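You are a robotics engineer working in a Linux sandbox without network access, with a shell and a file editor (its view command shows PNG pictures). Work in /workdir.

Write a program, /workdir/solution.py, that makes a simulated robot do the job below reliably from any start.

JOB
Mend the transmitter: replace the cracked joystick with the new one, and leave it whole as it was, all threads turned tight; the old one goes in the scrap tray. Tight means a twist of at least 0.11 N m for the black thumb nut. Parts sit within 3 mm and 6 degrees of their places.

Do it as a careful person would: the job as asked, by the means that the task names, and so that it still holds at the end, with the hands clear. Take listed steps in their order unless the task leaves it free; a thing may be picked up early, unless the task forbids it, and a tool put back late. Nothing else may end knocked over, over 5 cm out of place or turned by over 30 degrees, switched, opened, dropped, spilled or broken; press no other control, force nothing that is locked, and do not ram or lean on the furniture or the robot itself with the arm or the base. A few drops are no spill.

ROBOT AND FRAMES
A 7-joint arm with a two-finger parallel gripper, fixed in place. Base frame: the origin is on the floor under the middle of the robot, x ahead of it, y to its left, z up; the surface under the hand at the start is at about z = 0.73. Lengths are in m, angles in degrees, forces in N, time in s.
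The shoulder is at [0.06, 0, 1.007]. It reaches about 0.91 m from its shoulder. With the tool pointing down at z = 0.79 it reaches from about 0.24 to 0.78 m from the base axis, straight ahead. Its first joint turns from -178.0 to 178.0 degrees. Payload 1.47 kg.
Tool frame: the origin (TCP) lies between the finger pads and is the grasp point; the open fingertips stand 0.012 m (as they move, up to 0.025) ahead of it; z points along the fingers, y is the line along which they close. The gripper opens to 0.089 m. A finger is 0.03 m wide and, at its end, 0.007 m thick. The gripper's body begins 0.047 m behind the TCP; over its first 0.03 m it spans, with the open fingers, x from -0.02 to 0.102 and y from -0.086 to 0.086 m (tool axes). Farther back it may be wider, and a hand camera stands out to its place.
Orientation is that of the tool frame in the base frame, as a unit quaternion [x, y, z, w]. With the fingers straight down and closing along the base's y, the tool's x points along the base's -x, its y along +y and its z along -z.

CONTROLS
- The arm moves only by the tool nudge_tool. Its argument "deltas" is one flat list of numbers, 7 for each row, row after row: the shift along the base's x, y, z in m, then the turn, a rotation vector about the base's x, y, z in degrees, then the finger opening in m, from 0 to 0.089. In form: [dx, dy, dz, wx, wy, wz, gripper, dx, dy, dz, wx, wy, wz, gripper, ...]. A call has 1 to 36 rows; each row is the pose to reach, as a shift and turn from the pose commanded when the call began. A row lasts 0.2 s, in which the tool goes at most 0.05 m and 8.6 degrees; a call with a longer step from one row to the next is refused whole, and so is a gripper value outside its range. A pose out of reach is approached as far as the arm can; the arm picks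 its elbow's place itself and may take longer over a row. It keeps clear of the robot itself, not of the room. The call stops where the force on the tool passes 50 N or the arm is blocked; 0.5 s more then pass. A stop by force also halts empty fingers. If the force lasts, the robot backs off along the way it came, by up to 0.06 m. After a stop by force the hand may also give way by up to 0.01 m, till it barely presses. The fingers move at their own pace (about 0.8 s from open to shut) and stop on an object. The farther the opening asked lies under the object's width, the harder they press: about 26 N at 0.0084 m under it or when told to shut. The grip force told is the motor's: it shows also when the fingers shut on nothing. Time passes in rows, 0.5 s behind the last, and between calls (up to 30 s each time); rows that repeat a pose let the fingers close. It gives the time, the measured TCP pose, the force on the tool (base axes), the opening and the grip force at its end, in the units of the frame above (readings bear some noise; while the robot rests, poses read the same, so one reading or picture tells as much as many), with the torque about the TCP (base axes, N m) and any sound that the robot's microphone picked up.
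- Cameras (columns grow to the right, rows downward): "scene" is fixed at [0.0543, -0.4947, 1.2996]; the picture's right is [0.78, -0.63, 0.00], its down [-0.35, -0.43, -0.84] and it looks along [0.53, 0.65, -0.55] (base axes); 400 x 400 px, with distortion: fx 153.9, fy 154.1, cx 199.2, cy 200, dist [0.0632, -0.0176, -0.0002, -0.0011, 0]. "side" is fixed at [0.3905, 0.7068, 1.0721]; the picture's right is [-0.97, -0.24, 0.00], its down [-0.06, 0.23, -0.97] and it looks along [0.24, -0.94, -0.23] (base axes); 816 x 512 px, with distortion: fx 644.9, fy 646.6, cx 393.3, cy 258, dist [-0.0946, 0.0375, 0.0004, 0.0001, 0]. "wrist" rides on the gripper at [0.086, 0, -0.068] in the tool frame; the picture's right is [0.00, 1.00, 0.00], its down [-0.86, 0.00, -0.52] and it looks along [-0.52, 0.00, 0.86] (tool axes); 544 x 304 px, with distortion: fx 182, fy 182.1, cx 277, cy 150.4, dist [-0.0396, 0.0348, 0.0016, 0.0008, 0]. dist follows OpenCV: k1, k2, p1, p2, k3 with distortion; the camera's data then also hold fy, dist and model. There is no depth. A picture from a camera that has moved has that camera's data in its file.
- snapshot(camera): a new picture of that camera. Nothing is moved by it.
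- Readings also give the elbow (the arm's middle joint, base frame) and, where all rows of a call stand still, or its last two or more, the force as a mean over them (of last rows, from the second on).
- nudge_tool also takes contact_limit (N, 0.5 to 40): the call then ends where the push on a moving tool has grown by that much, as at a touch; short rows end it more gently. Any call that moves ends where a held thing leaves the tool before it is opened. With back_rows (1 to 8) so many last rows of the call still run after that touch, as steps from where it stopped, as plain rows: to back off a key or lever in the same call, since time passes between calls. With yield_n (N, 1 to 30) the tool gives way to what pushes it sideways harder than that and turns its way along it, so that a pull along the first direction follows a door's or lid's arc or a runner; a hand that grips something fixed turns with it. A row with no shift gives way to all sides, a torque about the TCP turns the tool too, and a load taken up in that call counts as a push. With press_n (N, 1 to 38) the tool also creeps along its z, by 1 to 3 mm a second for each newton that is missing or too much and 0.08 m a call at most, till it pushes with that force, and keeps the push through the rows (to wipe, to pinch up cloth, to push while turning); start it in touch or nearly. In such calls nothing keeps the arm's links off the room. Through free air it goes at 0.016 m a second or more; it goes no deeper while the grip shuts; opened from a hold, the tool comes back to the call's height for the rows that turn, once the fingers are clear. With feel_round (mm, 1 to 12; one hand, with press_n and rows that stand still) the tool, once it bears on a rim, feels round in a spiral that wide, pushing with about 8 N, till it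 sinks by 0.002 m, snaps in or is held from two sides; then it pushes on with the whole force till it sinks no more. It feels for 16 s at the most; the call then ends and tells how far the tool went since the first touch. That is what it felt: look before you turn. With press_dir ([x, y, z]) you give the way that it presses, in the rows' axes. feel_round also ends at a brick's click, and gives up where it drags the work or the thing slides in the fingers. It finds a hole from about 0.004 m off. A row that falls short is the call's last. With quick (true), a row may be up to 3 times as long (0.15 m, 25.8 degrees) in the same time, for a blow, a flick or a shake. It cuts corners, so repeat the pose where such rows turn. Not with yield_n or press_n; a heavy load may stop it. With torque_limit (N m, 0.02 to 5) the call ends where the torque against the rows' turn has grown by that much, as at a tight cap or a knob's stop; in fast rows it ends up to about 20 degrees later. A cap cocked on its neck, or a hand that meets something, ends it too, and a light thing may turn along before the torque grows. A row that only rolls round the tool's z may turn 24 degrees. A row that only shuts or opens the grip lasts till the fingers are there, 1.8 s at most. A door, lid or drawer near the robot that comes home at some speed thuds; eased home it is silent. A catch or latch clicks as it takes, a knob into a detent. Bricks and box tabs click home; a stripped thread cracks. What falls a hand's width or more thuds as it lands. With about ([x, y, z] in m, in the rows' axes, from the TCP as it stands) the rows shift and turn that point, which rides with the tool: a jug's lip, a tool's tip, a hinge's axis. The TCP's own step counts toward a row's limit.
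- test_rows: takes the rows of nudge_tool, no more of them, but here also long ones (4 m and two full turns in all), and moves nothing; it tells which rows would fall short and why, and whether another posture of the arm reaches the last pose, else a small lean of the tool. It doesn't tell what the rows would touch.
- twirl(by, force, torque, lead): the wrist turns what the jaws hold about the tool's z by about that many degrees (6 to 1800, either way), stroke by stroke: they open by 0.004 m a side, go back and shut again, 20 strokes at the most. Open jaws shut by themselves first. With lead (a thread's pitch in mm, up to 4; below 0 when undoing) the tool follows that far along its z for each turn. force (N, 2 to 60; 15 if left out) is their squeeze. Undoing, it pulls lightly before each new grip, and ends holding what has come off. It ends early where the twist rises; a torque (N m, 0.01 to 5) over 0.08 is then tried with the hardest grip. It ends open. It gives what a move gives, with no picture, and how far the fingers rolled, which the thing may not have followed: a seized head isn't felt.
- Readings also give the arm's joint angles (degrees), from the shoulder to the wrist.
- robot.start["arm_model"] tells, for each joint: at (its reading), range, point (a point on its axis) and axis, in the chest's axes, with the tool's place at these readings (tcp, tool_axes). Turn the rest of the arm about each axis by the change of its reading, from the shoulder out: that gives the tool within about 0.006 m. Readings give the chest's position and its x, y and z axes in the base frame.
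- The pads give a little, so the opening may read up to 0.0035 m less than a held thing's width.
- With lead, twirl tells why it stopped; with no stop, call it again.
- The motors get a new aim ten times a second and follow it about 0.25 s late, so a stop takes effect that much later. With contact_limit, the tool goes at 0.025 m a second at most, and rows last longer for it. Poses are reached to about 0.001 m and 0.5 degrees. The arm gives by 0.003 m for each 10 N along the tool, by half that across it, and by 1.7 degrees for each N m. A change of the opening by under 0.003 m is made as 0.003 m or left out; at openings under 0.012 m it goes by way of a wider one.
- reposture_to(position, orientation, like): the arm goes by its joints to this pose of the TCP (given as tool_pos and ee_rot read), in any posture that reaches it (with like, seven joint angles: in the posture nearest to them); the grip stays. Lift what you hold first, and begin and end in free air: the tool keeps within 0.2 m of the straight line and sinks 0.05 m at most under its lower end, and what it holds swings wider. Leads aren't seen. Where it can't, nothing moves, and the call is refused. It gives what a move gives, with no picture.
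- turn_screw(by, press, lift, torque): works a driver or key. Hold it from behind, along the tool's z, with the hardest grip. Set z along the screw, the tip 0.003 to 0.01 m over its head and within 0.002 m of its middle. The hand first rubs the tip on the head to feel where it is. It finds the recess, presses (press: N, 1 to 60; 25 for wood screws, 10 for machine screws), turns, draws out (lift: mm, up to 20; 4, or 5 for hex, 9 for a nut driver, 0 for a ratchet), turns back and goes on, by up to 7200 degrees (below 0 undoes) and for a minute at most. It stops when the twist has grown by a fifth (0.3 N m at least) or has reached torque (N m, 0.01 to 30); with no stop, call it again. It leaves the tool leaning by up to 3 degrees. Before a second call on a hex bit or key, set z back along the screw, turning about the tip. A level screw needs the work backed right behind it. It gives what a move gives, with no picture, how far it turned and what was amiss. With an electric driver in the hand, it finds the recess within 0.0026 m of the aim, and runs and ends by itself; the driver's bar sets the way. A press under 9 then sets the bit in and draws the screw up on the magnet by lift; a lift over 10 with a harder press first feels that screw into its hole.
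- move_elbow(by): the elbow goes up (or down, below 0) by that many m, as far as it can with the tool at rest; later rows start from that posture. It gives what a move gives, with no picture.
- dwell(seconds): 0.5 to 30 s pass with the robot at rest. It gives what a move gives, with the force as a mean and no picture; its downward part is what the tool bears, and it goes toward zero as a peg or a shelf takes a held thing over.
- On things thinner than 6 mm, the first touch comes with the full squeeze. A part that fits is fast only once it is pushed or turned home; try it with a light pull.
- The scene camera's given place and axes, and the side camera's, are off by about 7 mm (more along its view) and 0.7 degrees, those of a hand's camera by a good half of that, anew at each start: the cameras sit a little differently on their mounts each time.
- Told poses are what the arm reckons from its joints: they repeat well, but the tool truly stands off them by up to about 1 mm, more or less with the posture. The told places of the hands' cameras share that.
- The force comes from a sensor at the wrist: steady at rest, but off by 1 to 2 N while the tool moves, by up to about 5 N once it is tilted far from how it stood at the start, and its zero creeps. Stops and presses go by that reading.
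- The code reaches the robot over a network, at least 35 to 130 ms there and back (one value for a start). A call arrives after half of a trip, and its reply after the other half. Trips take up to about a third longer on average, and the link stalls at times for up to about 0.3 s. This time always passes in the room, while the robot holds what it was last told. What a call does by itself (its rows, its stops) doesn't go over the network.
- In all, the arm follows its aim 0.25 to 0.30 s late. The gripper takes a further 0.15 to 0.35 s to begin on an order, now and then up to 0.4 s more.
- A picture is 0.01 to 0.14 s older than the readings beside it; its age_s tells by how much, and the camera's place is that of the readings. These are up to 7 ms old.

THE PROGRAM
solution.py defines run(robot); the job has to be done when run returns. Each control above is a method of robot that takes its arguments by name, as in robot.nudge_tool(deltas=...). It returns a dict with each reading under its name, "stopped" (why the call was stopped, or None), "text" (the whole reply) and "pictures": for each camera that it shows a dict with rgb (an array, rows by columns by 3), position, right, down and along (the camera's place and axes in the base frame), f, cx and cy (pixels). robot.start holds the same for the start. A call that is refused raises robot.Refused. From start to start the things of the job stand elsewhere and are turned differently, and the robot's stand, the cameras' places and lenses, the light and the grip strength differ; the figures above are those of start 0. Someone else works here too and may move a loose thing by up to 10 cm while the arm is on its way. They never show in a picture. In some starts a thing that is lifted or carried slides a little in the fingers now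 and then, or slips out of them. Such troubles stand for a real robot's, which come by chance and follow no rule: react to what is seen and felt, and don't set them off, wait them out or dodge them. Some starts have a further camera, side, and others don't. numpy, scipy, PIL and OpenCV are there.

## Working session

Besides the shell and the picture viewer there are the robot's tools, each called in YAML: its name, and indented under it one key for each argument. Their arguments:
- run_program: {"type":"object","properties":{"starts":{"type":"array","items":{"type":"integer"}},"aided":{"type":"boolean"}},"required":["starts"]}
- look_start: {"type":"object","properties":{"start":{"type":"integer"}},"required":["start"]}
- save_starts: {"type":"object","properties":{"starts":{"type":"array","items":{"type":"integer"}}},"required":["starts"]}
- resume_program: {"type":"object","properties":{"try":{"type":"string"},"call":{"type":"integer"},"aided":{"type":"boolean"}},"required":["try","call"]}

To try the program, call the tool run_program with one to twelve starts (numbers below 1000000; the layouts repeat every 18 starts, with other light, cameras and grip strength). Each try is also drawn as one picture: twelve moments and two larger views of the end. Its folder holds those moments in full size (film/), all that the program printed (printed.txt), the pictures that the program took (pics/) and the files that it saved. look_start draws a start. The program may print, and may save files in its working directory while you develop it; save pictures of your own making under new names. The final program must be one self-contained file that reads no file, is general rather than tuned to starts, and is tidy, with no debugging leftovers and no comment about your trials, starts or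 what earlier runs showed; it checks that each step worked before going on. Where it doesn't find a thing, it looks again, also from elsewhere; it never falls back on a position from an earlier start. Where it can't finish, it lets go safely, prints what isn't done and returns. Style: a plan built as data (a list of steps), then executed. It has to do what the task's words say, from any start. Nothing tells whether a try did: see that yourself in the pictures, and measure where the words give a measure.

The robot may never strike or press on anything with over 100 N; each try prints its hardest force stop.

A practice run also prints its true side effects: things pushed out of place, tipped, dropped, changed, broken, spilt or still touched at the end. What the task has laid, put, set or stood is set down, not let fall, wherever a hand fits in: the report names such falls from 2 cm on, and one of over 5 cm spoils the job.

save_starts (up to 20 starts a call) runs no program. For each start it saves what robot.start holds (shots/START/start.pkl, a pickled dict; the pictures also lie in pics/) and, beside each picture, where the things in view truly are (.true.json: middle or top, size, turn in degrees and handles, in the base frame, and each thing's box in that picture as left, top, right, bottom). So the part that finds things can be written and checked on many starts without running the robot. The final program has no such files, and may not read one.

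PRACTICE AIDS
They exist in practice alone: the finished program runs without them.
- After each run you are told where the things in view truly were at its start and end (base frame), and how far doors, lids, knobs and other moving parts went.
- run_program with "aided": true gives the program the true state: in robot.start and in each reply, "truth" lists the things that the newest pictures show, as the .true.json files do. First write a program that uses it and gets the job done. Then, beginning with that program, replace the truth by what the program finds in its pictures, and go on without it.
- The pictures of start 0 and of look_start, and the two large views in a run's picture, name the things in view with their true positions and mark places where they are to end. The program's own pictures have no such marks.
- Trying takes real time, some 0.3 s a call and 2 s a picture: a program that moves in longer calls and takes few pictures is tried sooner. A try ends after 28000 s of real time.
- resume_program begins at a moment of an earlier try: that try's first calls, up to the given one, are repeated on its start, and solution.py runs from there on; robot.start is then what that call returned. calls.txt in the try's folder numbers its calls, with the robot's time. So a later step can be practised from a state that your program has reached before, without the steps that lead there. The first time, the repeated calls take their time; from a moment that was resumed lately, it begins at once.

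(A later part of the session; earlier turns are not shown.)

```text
12 mv t 31.4 p [0.4932, -0.2751, 0.8208] yaw -32.6 F [0.0, 0.2, 0.1] T [-0.03, 0.0, 0.0] gap 0.0889 0.1 j [18.2, 19.9, -47.0, 133.5, 43.4, 16.9, -31.9]  
13 mv t 33.0 p [0.4535, -0.2512, 0.8796] yaw -32.3 F [0.2, 0.1, 0.4] T [0.0, 0.06, -0.01] gap 0.0889 0.2 j [35.8, -9.2, -70.3, 143.7, -21.2, 20.5, 15.2]  
14 mv t 36.1 p [0.2313, -0.6368, 0.8797] yaw -74.8 F [-0.4, 0.4, -0.1] T [-0.06, -0.04, 0.02] gap 0.0889 0.1 j [71.2, -36.0, -139.9, 97.7, -35.8, 37.4, 22.2]

start 10: the program ran to its end; ended at 36 s after 26 calls; force stops 0; side effects: none; picture: runs/011_start10/film.png
truly, at the start (base frame, m): new joystick middle [0.53, 0.114, 0.758], turned 134.0 degrees; joystick middle [0.622, -0.098, 0.782], turned -90.0 degrees; orange face plate middle [0.622, -0.06, 0.785], turned -90.0 degrees; black thumb nut middle [0.622, 0.015, 0.789], turned -90.0 degrees; black thumb nut middle [0.622, -0.135, 0.789], turned -90.0 degrees; cracked joystick middle [0.622, -0.022, 0.782], turned -90.0 degrees; scrap tray inside top [0.623, -0.329, 0.733], turned -71.0 degrees
truly, at the end (base frame, m): new joystick middle [0.53, 0.114, 0.758], turned 134.0 degrees; joystick middle [0.622, -0.098, 0.782], turned -90.0 degrees; orange face plate middle [0.622, -0.06, 0.785], turned -90.0 degrees; black thumb nut middle [0.622, 0.015, 0.789], turned -90.0 degrees; black thumb nut middle [0.622, -0.135, 0.789], turned -90.0 degrees; cracked joystick middle [0.622, -0.022, 0.782], turned -90.0 degrees; scrap tray inside top [0.623, -0.329, 0.733], turned -71.0 degrees; scrap tray middle [0.623, -0.329, 0.742], turned -71.0 degrees; grey transmitter middle [0.616, -0.06, 0.765], turned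 -90.0 degrees; transmitter leaflet middle [0.82, -0.08, 0.863], turned -88.0 degrees
1 rp t 4.1 p [0.4134, -0.1883, 1.0499] yaw -28.0 F [-0.2, 0.1, 1.1] T [0.03, 0.06, 0.0] gap 0.0888 0.0 j [12.7, -46.4, -33.5, 146.4, -40.1, 48.0, 30.0]  
2 mv t 6.3 p [0.4445, 0.1101, 1.0506] yaw 15.7 F [-0.4, 0.4, 0.6] T [-0.09, -0.01, -0.03] gap 0.0888 0.0 j [43.0, -41.6, -23.4, 147.3, -26.0, 42.8, 19.6]  
3 mv t 8.6 p [0.5315, -0.0612, 0.8791] yaw 0.2 F [0.4, 0.0, 0.4] T [-0.02, 0.09, 0.01] gap 0.0888 0.0 j [54.3, -6.0, -63.5, 146.5, -3.9, 11.5, -6.7]  
4 mv t 11.6 p [0.6016, -0.0793, 0.8698] yaw 89.9 F [0.3, 0.2, 0.2] T [-0.02, 0.04, 0.0] gap 0.0888 0.1 j [119.9, -36.3, -118.5, 105.4, -36.8, 60.3, -74.1]  
5 mv t 13.4 p [0.6228, -0.06, 0.8459] yaw 135.1 F [0.4, 0.1, 0.2] T [-0.02, 0.06, 0.0] gap 0.0888 0.0 j [123.8, -46.2, -116.4, 99.9, -45.7, 64.5, -112.9]  
6 mv t 16.7 p [0.6221, -0.0602, 0.8448] yaw 44.9 F [0.8, 0.6, 0.5] T [-0.1, 0.1, -0.01] gap 0.0888 0.1 j [132.1, -36.7, -130.0, 101.7, -32.9, 57.4, -29.9]  
7 mv t 18.6 p [0.5919, -0.0602, 0.8598] yaw -0.1 F [-0.2, 0.2, 0.0] T [-0.03, -0.03, 0.0] gap 0.0888 0.1 j [133.8, -26.0, -135.7, 109.7, -22.5, 53.2, 9.1]  
8 mv t 21.6 p [0.6017, -0.0393, 0.8703] yaw -90.0 F [0.1, 0.0, 0.1] T [0.01, 0.02, 0.0] gap 0.0888 0.0 j [143.1, -23.9, -143.4, 107.6, -17.2, 54.0, 97.5]  
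9 mv t 23.4 p [0.6221, -0.0611, 0.845] yaw -135.0 F [0.2, -0.5, 0.0] T [0.05, 0.04, -0.01] gap 0.0888 0.2 j [144.7, -30.2, -146.3, 102.6, -20.2, 53.4, 142.1]  
10 mv t 27.4 p [0.5716, -0.0592, 0.8998] yaw 0.1 F [0.5, 0.0, 0.1] T [0.0, 0.08, -0.01] gap 0.0888 0.1 j [113.9, -27.5, -112.9, 111.8, -29.3, 60.0, 13.8]  
11 mv t 29.7 p [0.4634, 0.0964, 0.8798] yaw 13.4 F [0.0, 0.2, 0.3] T [-0.04, 0.01, 0.0] gap 0.0888 0.1 j [65.7, -21.6, -56.5, 152.0, -40.8, 25.1, 29.6]  
12 mv t 31.2 p [0.5061, 0.1089, 0.821] yaw 13.5 F [0.0, 0.4, 0.7] T [-0.08, 0.03, -0.01] gap 0.0888 0.1 j [125.9, -12.5, -118.0, 145.0, -42.4, 12.1, 32.1]  
13 mv t 33.3 p [0.4612, 0.0972, 0.8798] yaw 13.9 F [0.3, 0.3, 0.7] T [-0.07, 0.09, -0.01] gap 0.0888 0.2 j [68.6, -23.5, -59.2, 151.8, -43.9, 26.7, 31.4]  
14 mv t 36.1 p [0.5619, -0.2932, 0.8793] yaw -30.4 F [0.7, 0.3, 1.1] T [-0.02, 0.14, -0.02] gap 0.0888 0.1 j [95.5, -28.2, -122.7, 117.1, -43.4, 32.7, 29.8]

start 11: the program ran to its end; ended at 40 s after 26 calls; force stops 0; side effects: none; picture: runs/011_start11/film.png
truly, at the start (base frame, m): new joystick middle [0.499, -0.217, 0.758], turned -120.0 degrees; joystick middle [0.476, -0.545, 0.782], turned -135.0 degrees; orange face plate middle [0.503, -0.518, 0.785], turned -135.0 degrees; black thumb nut middle [0.556, -0.465, 0.789], turned -135.0 degrees; black thumb nut middle [0.45, -0.571, 0.789], turned -135.0 degrees; cracked joystick middle [0.53, -0.491, 0.782], turned -135.0 degrees; scrap tray inside top [0.235, -0.648, 0.733], turned -117.0 degrees; grey transmitter middle [0.499, -0.513, 0.765], turned -135.0 degrees
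truly, at the end (base frame, m): new joystick middle [0.499, -0.217, 0.758], turned -120.0 degrees; joystick middle [0.476, -0.545, 0.782], turned -135.0 degrees; orange face plate middle [0.503, -0.518, 0.785], turned -135.0 degrees; black thumb nut middle [0.556, -0.465, 0.789], turned -135.0 degrees; black thumb nut middle [0.45, -0.571, 0.789], turned -135.0 degrees; cracked joystick middle [0.53, -0.491, 0.782], turned -135.0 degrees; scrap tray inside top [0.235, -0.648, 0.733], turned -117.0 degrees; scrap tray middle [0.235, -0.648, 0.742], turned -117.0 degrees; grey transmitter middle [0.499, -0.513, 0.765], turned -135.0 degrees
1 rp t 3.1 p [0.1872, -0.3792, 1.0497] yaw -71.6 F [0.0, -0.1, 0.1] T [0.03, -0.02, 0.02] gap 0.0888 0.0 j [-34.1, -44.9, -31.1, 146.5, -36.2, 46.7, 27.3]  
2 mv t 6.6 p [0.4139, -0.1849, 1.0504] yaw -27.4 F [0.1, -0.2, 0.1] T [0.03, 0.03, 0.01] gap 0.0888 0.0 j [-0.9, -41.8, -23.1, 147.8, -26.5, 42.4, 19.7]  
3 mv t 9.9 p [0.4407, -0.4534, 0.8804] yaw -44.6 F [-0.1, -0.4, 0.1] T [0.06, -0.01, 0.02] gap 0.0888 0.0 j [-5.1, 23.5, -46.0, 118.9, 43.6, 24.3, -37.2]  
4 mv t 13.1 p [0.4739, -0.5187, 0.8696] yaw 44.9 F [-0.3, -0.2, -0.1] T [0.02, -0.02, -0.01] gap 0.0888 0.1 j [-34.6, 47.6, -27.5, 67.9, 21.3, 69.4, -106.6]  
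5 mv t 15.3 p [0.5034, -0.5184, 0.8453] yaw 89.8 F [-0.3, 0.0, 0.0] T [0.0, -0.04, -0.01] gap 0.0888 0.1 j [-39.4, 51.6, -17.5, 62.2, 14.7, 67.8, -146.0]  
6 mv t 18.6 p [0.5033, -0.517, 0.8452] yaw -0.1 F [-0.2, 0.1, 0.0] T [-0.01, -0.01, 0.0] gap 0.0888 0.0 j [-31.9, 54.8, -32.2, 61.3, 27.7, 70.9, -61.5]  
7 mv t 21.4 p [0.4815, -0.4977, 0.859] yaw -44.9 F [0.0, 0.0, 0.0] T [0.01, 0.01, 0.01] gap 0.0888 0.1 j [-22.9, 49.9, -42.6, 73.1, 33.6, 69.3, -21.7]  
8 mv t 24.7 p [0.5032, -0.4891, 0.87] yaw -135.1 F [0.0, 0.1, 0.0] T [-0.01, -0.01, 0.0] gap 0.0888 0.1 j [-17.2, 56.3, -54.6, 67.9, 44.4, 76.3, 66.9]  
9 mv t 26.7 p [0.5026, -0.519, 0.8452] yaw 179.9 F [0.2, -0.1, 0.3] T [0.02, 0.0, 0.0] gap 0.0888 0.0 j [-22.1, 64.7, -58.1, 58.4, 51.2, 79.7, 110.6]  
10 mv t 30.9 p [0.4674, -0.4813, 0.8997] yaw -44.7 F [0.1, 0.1, -0.2] T [-0.02, 0.02, 0.0] gap 0.0888 0.1 j [-19.7, 43.3, -44.7, 77.8, 30.4, 71.3, -21.5]  
11 mv t 33.4 p [0.4367, -0.186, 0.8802] yaw -26.4 F [-0.1, -0.3, 0.2] T [0.04, 0.0, 0.02] gap 0.0888 0.1 j [15.0, -16.2, -44.8, 152.3, -26.8, 21.4, 19.3]  
12 mv t 34.8 p [0.4764, -0.2063, 0.8201] yaw -26.3 F [0.1, 0.0, 0.3] T [0.01, 0.02, 0.0] gap 0.0888 0.0 j [22.9, 8.8, -45.2, 145.3, 26.8, 9.7, -20.2]  
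13 mv t 36.4 p [0.4364, -0.1865, 0.8797] yaw -26.7 F [0.0, 0.1, -0.1] T [-0.01, 0.01, 0.0] gap 0.0888 0.1 j [21.3, -18.1, -51.5, 151.9, -34.5, 22.5, 25.4]  
14 mv t 40.2 p [0.2173, -0.5798, 0.8808] yaw -74.5 F [-0.1, -0.1, 0.1] T [0.03, -0.02, 0.01] gap 0.0888 0.0 j [60.4, -27.2, -132.3, 113.2, -36.5, 31.8, 24.5]
```

```bash
cd /workdir && ls && ls dev runs runs/011_start0 && cat dev/lib.py && cat dev/e10.py && cat dev/mont.py
```

```text
a.png
b.png
c.png
crop.py
dev
lst.py
pics
runs
shots
solution.py
start0
dev:
e1.py
e10.py
e2.py
e3.py
e4.py
e5.py
e6.py
e7.py
e8.py
e9.py
lib.py
mont.py

runs:
002_start0
003_start0
004_start0
005_start0
006_start0
007_start0
008_start0
009_start0
010_start0
011_start0
011_start1
011_start10
011_start11
011_start2
011_start3
011_start4
011_start5
011_start6
011_start7
011_start8
011_start9

runs/011_start0:
T.pkl
c0.pkl
c1.pkl
c2.pkl
c3.pkl
c4.pkl
c5.pkl
c6.pkl
calls.txt
film
film.png
j0.pkl
j1.pkl
pics
printed.txt
s0.pkl
s1.pkl
solution.py
t0.pkl
import math, pickle, time
import numpy as np
from scipy.spatial.transform import Rotation as Rot

def down(yaw, tilt=0.0):
    """tool x (camera side) points to azimuth yaw; tilt>0 swings the fingers toward the camera side's opposite"""
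    return Rot.from_euler('z', yaw, degrees=True) * Rot.from_euler('x', 180, degrees=True) * Rot.from_euler('y', tilt, degrees=True)

class Arm:
    def __init__(s, robot):
        s.r = robot; s.last = robot.start; s.grip = 0.089; s.n=0; s.log=[]
    @property
    def pos(s): return np.array(s.last['tool_pos'])
    @property
    def rot(s): return Rot.from_quat(s.last['ee_rot'])
    @property
    def yaw(s):
        m = s.rot.as_matrix(); return math.degrees(math.atan2(m[1,0], m[0,0]))
    def note(s, tag, rep, full=False):
        s.n+=1
        if 'tool_pos' in rep: s.last = rep
        if full: print(s.n, tag, 'KEYS', list(rep), list(rep.get('pictures') or {}), '\n', rep['text'])
        else:
            print(s.n, tag, 't', rep.get('time_s'), 'p', rep.get('tool_pos'), 'yaw %.1f'%s.yaw, 'F', rep.get('contact_force'), 'T', rep.get('ft_torque'), 'gap', rep.get('finger_gap'), rep.get('grasp_force'), 'j', rep.get('joint angles'), 'STOP' if rep.get('stopped') else '', rep.get('stopped') or '')
        return rep
    def rows(s, p, R, grip, step=0.04, turn=8.0, hold=0):
        d = np.asarray(p) - s.pos
        w = (R * s.rot.inv()).as_rotvec(degrees=True)
        n = max(1, math.ceil(np.linalg.norm(d)/step), math.ceil(np.linalg.norm(w)/turn))
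        out=[]
        for i in list(range(1, n+1))+[n]*hold:
            out += list(d*i/n) + list(w*i/n) + [grip]
        return [float(x) for x in out]
    def go(s, p, R=None, grip=None, step=0.04, turn=8.0, hold=0, full=False, **kw):
        if R is None: R = s.rot
        if grip is not None: s.grip = grip
        return s.note('go', s.r.nudge_tool(deltas=s.rows(p,R,s.grip,step,turn,hold), **kw), full)
    def rel(s, d, grip=None, n=1, w=(0,0,0), hold=0, full=False, **kw):
        if grip is not None: s.grip = grip
        out=[]
        for i in list(range(1, n+1))+[n]*hold:
            out += [float(x*i/n) for x in d] + [float(x*i/n) for x in w] + [s.grip]
        return s.note('rel', s.r.nudge_tool(deltas=out, **kw), full)
    def snap(s, tag, cam='wrist', full=False):
        rep = s.r.snapshot(camera=cam)
        if full: print(list(rep), rep['text'])
        pickle.dump({'pic':rep['pictures'][cam], 'pos':s.last['tool_pos'], 'rot':s.last['ee_rot'], 'gap':s.last['finger_gap'], 'truth':rep.get('truth')}, open(f'{tag}.pkl','wb'))
        return rep
def things(rep):
    t = rep['truth']
    if isinstance(t, dict): t = t.get('things', t)
    return t
def show(rep, names=('nut',)):
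    for t in things(rep):
        if any(n in t['name'] for n in names): print('    ', t['name'], t.get('centre'), t['yaw'], t.get('tilt'), t.get('foot_top_z'))
def spin(a, to):
    """turn about vertical via j7=0 side"""
    d = to - a.yaw
    n = max(1, math.ceil(abs(d)/20))
    a.rel([0,0,0], n=n, w=(0,0,d))
def tip(gap): return 0.012+math.sqrt(0.055**2-(gap/2-0.0089)**2)-0.04204
def wrap(a): return (a+180)%360-180
def az(p): return math.degrees(math.atan2(p[1],p[0]-0.06))
def mv(a,p,yaw,tilt,grip=0.089):
    """unwrapped yaw move"""
    p0=a.pos; R0=a.rot
    y0=az(p0)+wrap(a.yaw-az(p0)); y1=az(p)+wrap(yaw-az(p))
    t0=math.degrees(math.asin(R0.as_matrix()[2,0]))
    n=max(1,math.ceil(np.linalg.norm(np.array(p)-p0)/0.04),math.ceil(math.hypot(y1-y0,tilt-t0)/8))
    rows=[]
    for i in range(1,n+1):
        s=i/n
        w=(down(y0+(y1-y0)*s,t0+(tilt-t0)*s)*R0.inv()).as_rotvec(degrees=True)
        rows+=[float(x) for x in (np.array(p)-p0)*s]+[float(x) for x in w]+[grip]
    a.note('mv',a.r.nudge_tool(deltas=rows))
def run(robot):
    a = Arm(robot)
    T={t['name']:t for t in things(robot.start)}
    pl=T['orange face plate']; c=np.array(pl['centre']); c[2]=0; A=az(c)
    def polar(r,azim,z): return [0.06+r*math.cos(math.radians(azim)),r*math.sin(math.radians(azim)),z]
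    a.note('rp',robot.reposture_to(position=polar(0.40,A-22,1.05),orientation=list(map(float,down(A-22,31).as_quat())),like=[A-22,-20,0,120,0,90,0]))
    T.update({t['name']:t for t in things(a.snap('s0'))})
    mv(a,polar(0.40,A+22,1.05),A+22,31); T.update({t['name']:t for t in things(a.snap('s1'))})
    Y=pl['yaw']+90
    v=np.array([math.cos(math.radians(Y)),math.sin(math.radians(Y)),0]); u=np.array([v[1],-v[0],0])
    Z=np.array([0,0,1.0])
    mv(a,c-0.09*v+0.88*Z,Y,25); a.snap('c0')
    mv(a,c-0.02*v+0.02*u+0.87*Z,Y+90,0); a.snap('c1')
    mv(a,c-0.00*v+0.845*Z,Y+135,0); a.snap('c2')
    mv(a,c-0.00*v+0.845*Z,Y+45,0); a.snap('c3')
    mv(a,c-0.03*v+0.86*Z,Y,0); a.snap('c4')
    mv(a,c-0.02*v-0.02*u+0.87*Z,Y-90,0); a.snap('c5')
    mv(a,c-0.00*v+0.845*Z,Y-135,0); a.snap('c6')
    mv(a,c-0.05*v+0.9*Z,Y,0)
    for name,tag in (('new joystick','j'),('scrap tray inside','t')):
        t=T[name]; p=np.array(t.get('centre',t.get('top'))); p[2]=0; B=az(p)
        e=np.array([math.cos(math.radians(B)),math.sin(math.radians(B)),0])
        mv(a,p-0.07*e+0.88*Z,B,20); a.snap(tag+'0')
        if tag=='j':
            mv(a,p-0.025*e+0.82*Z,B,20); a.snap(tag+'1')
            mv(a,p-0.07*e+0.88*Z,B,20)
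    pickle.dump(T,open('T.pkl','wb'))
import sys,pickle,numpy as np,cv2
# usage: mont.py out scale cols files...
out,sc,cols=sys.argv[1],float(sys.argv[2]),int(sys.argv[3])
ims=[]
for f in sys.argv[4:]:
    if f.endswith('.pkl'): im=pickle.load(open(f,'rb'))['pic']['rgb'][...,::-1]
    else: im=cv2.imread(f)
    im=cv2.resize(np.ascontiguousarray(im),None,fx=sc,fy=sc,interpolation=cv2.INTER_CUBIC)
    cv2.putText(im,'/'.join(f.split('/')[-3:]),(4,14),0,0.45,(0,255,255),1)
    ims.append(im)
h=max(i.shape[0] for i in ims);w=max(i.shape[1] for i in ims)
rows=(len(ims)+cols-1)//cols
W=np.zeros((rows*h,cols*w,3),np.uint8)
for k,i in enumerate(ims): W[(k//cols)*h:(k//cols)*h+i.shape[0],(k%cols)*w:(k%cols)*w+i.shape[1]]=i
cv2.imwrite(out,W)
```

```bash
cd /workdir && R=runs/011_start0 && python dev/mont.py a.png 1 3 $R/s0.pkl $R/s1.pkl $R/c0.pkl $R/c1.pkl $R/c2.pkl $R/c3.pkl $R/c4.pkl $R/c5.pkl $R/c6.pkl $R/j0.pkl $R/j1.pkl $R/t0.pkl; python dev/mont.py b.png 1 3 $(for i in 0 1 2 3 4 5 6 7 8 9 10 11; do echo runs/011_start$i/c0.pkl; done)
```

```text
(no output)
```

View /workdir/a.png

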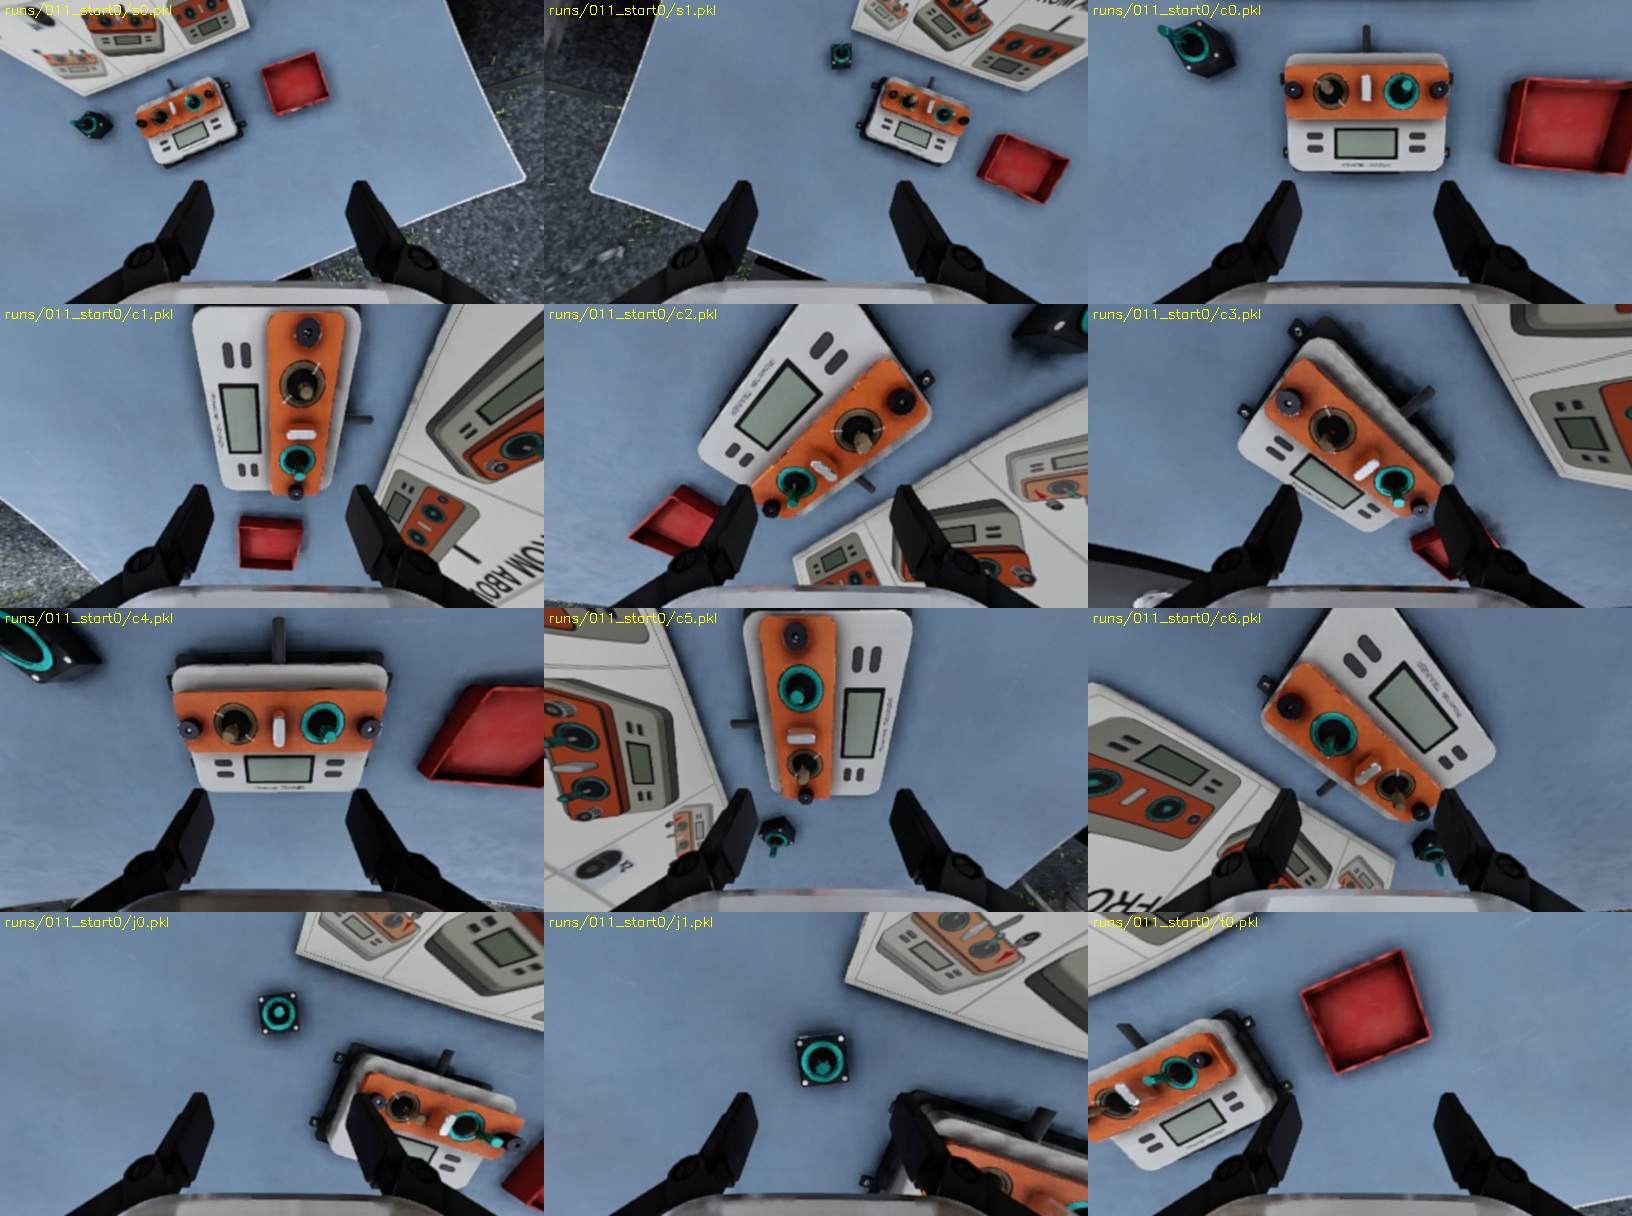

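View /workdir/b.png

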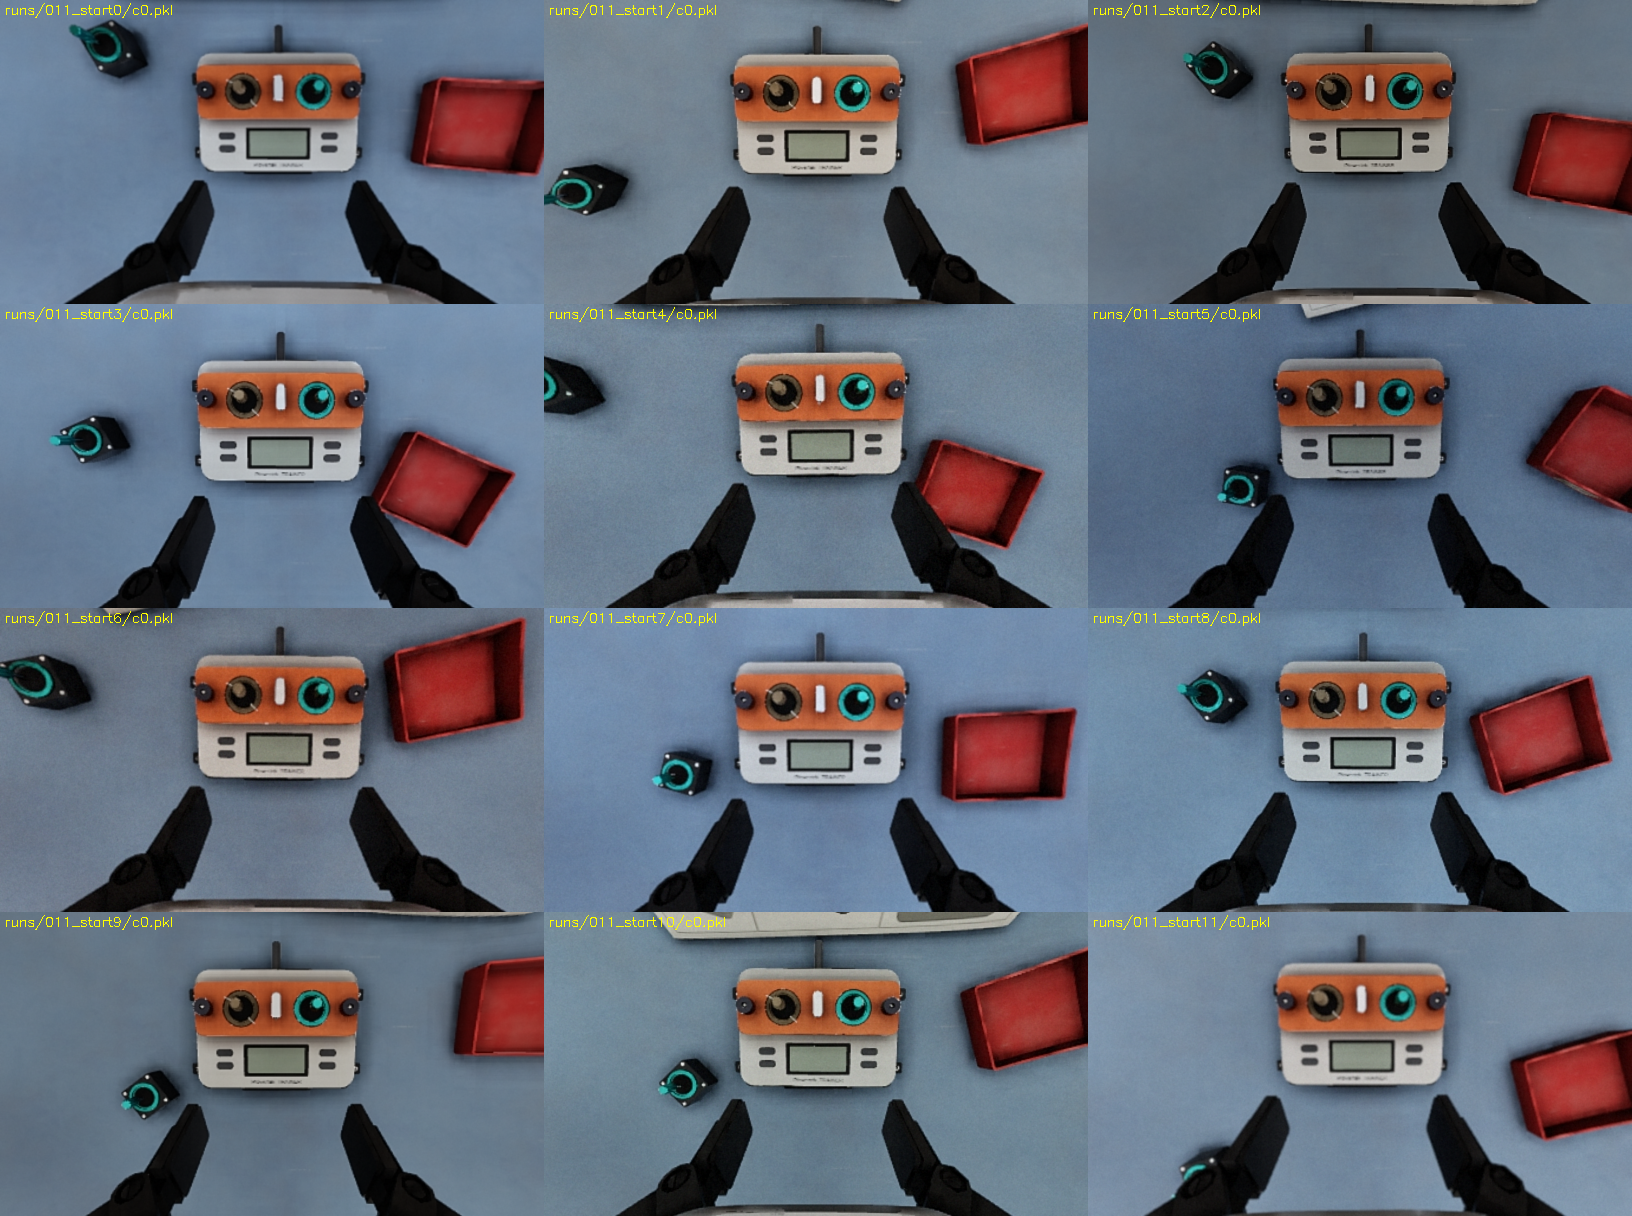

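```bash
cd /workdir && ls runs/002_start0/*.pkl runs/003_start0/*.pkl runs/005_start0/*.pkl runs/006_start0/*.pkl runs/007_start0/*.pkl | tr '\n' ' '; A=runs/005_start0; B=runs/006_start0; C=runs/007_start0; python dev/mont.py a.png 1 3 runs/003_start0/n0.pkl $A/h1.pkl $A/h3.pkl $A/p0.pkl $A/p2.pkl $A/p4.pkl $A/p8.pkl $A/j0.pkl $B/a2.pkl $B/a4.pkl $B/b0.pkl $B/b5.pkl $B/b8.pkl $C/a2.pkl $C/b1.pkl
```

```text
runs/002_start0/g0.pkl runs/002_start0/g20.pkl runs/002_start0/g40.pkl runs/002_start0/g60.pkl runs/002_start0/v0.pkl runs/002_start0/v1.pkl runs/002_start0/v2.pkl runs/002_start0/v3.pkl runs/002_start0/v4.pkl runs/002_start0/v5.pkl runs/002_start0/v6.pkl runs/002_start0/v7.pkl runs/003_start0/n0.pkl runs/003_start0/n1.pkl runs/003_start0/s0.pkl runs/003_start0/s1.pkl runs/003_start0/s2.pkl runs/003_start0/s3.pkl runs/003_start0/t0.pkl runs/003_start0/t1.pkl runs/003_start0/t2.pkl runs/003_start0/t3.pkl runs/005_start0/h0.pkl runs/005_start0/h1.pkl runs/005_start0/h2.pkl runs/005_start0/h3.pkl runs/005_start0/h4.pkl runs/005_start0/j0.pkl runs/005_start0/j1.pkl runs/005_start0/p0.pkl runs/005_start0/p1.pkl runs/005_start0/p2.pkl runs/005_start0/p3.pkl runs/005_start0/p4.pkl runs/005_start0/p5.pkl runs/005_start0/p6.pkl runs/005_start0/p7.pkl runs/005_start0/p8.pkl runs/005_start0/s5.pkl runs/005_start0/s6.pkl runs/005_start0/t0.pkl runs/005_start0/t1.pkl runs/005_start0/t2.pkl runs/006_start0/a0.pkl runs/006_start0/a1.pkl runs/006_start0/a2.pkl runs/006_start0/a3.pkl runs/006_start0/a4.pkl runs/006_start0/a5.pkl runs/006_start0/a6.pkl runs/006_start0/a7.pkl runs/006_start0/b0.pkl runs/006_start0/b1.pkl runs/006_start0/b2.pkl runs/006_start0/b3.pkl runs/006_start0/b4.pkl runs/006_start0/b5.pkl runs/006_start0/b6.pkl runs/006_start0/b7.pkl runs/006_start0/b8.pkl runs/006_start0/b9.pkl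 runs/006_start0/c0.pkl runs/006_start0/c1.pkl runs/006_start0/sa.pkl runs/007_start0/a0.pkl runs/007_start0/a1.pkl runs/007_start0/a2.pkl runs/007_start0/a3.pkl runs/007_start0/a4.pkl runs/007_start0/b0.pkl runs/007_start0/b1.pkl runs/007_start0/b2.pkl runs/007_start0/b3.pkl runs/007_start0/t0.pkl runs/007_start0/t1.pkl runs/007_start0/t2.pkl 
```

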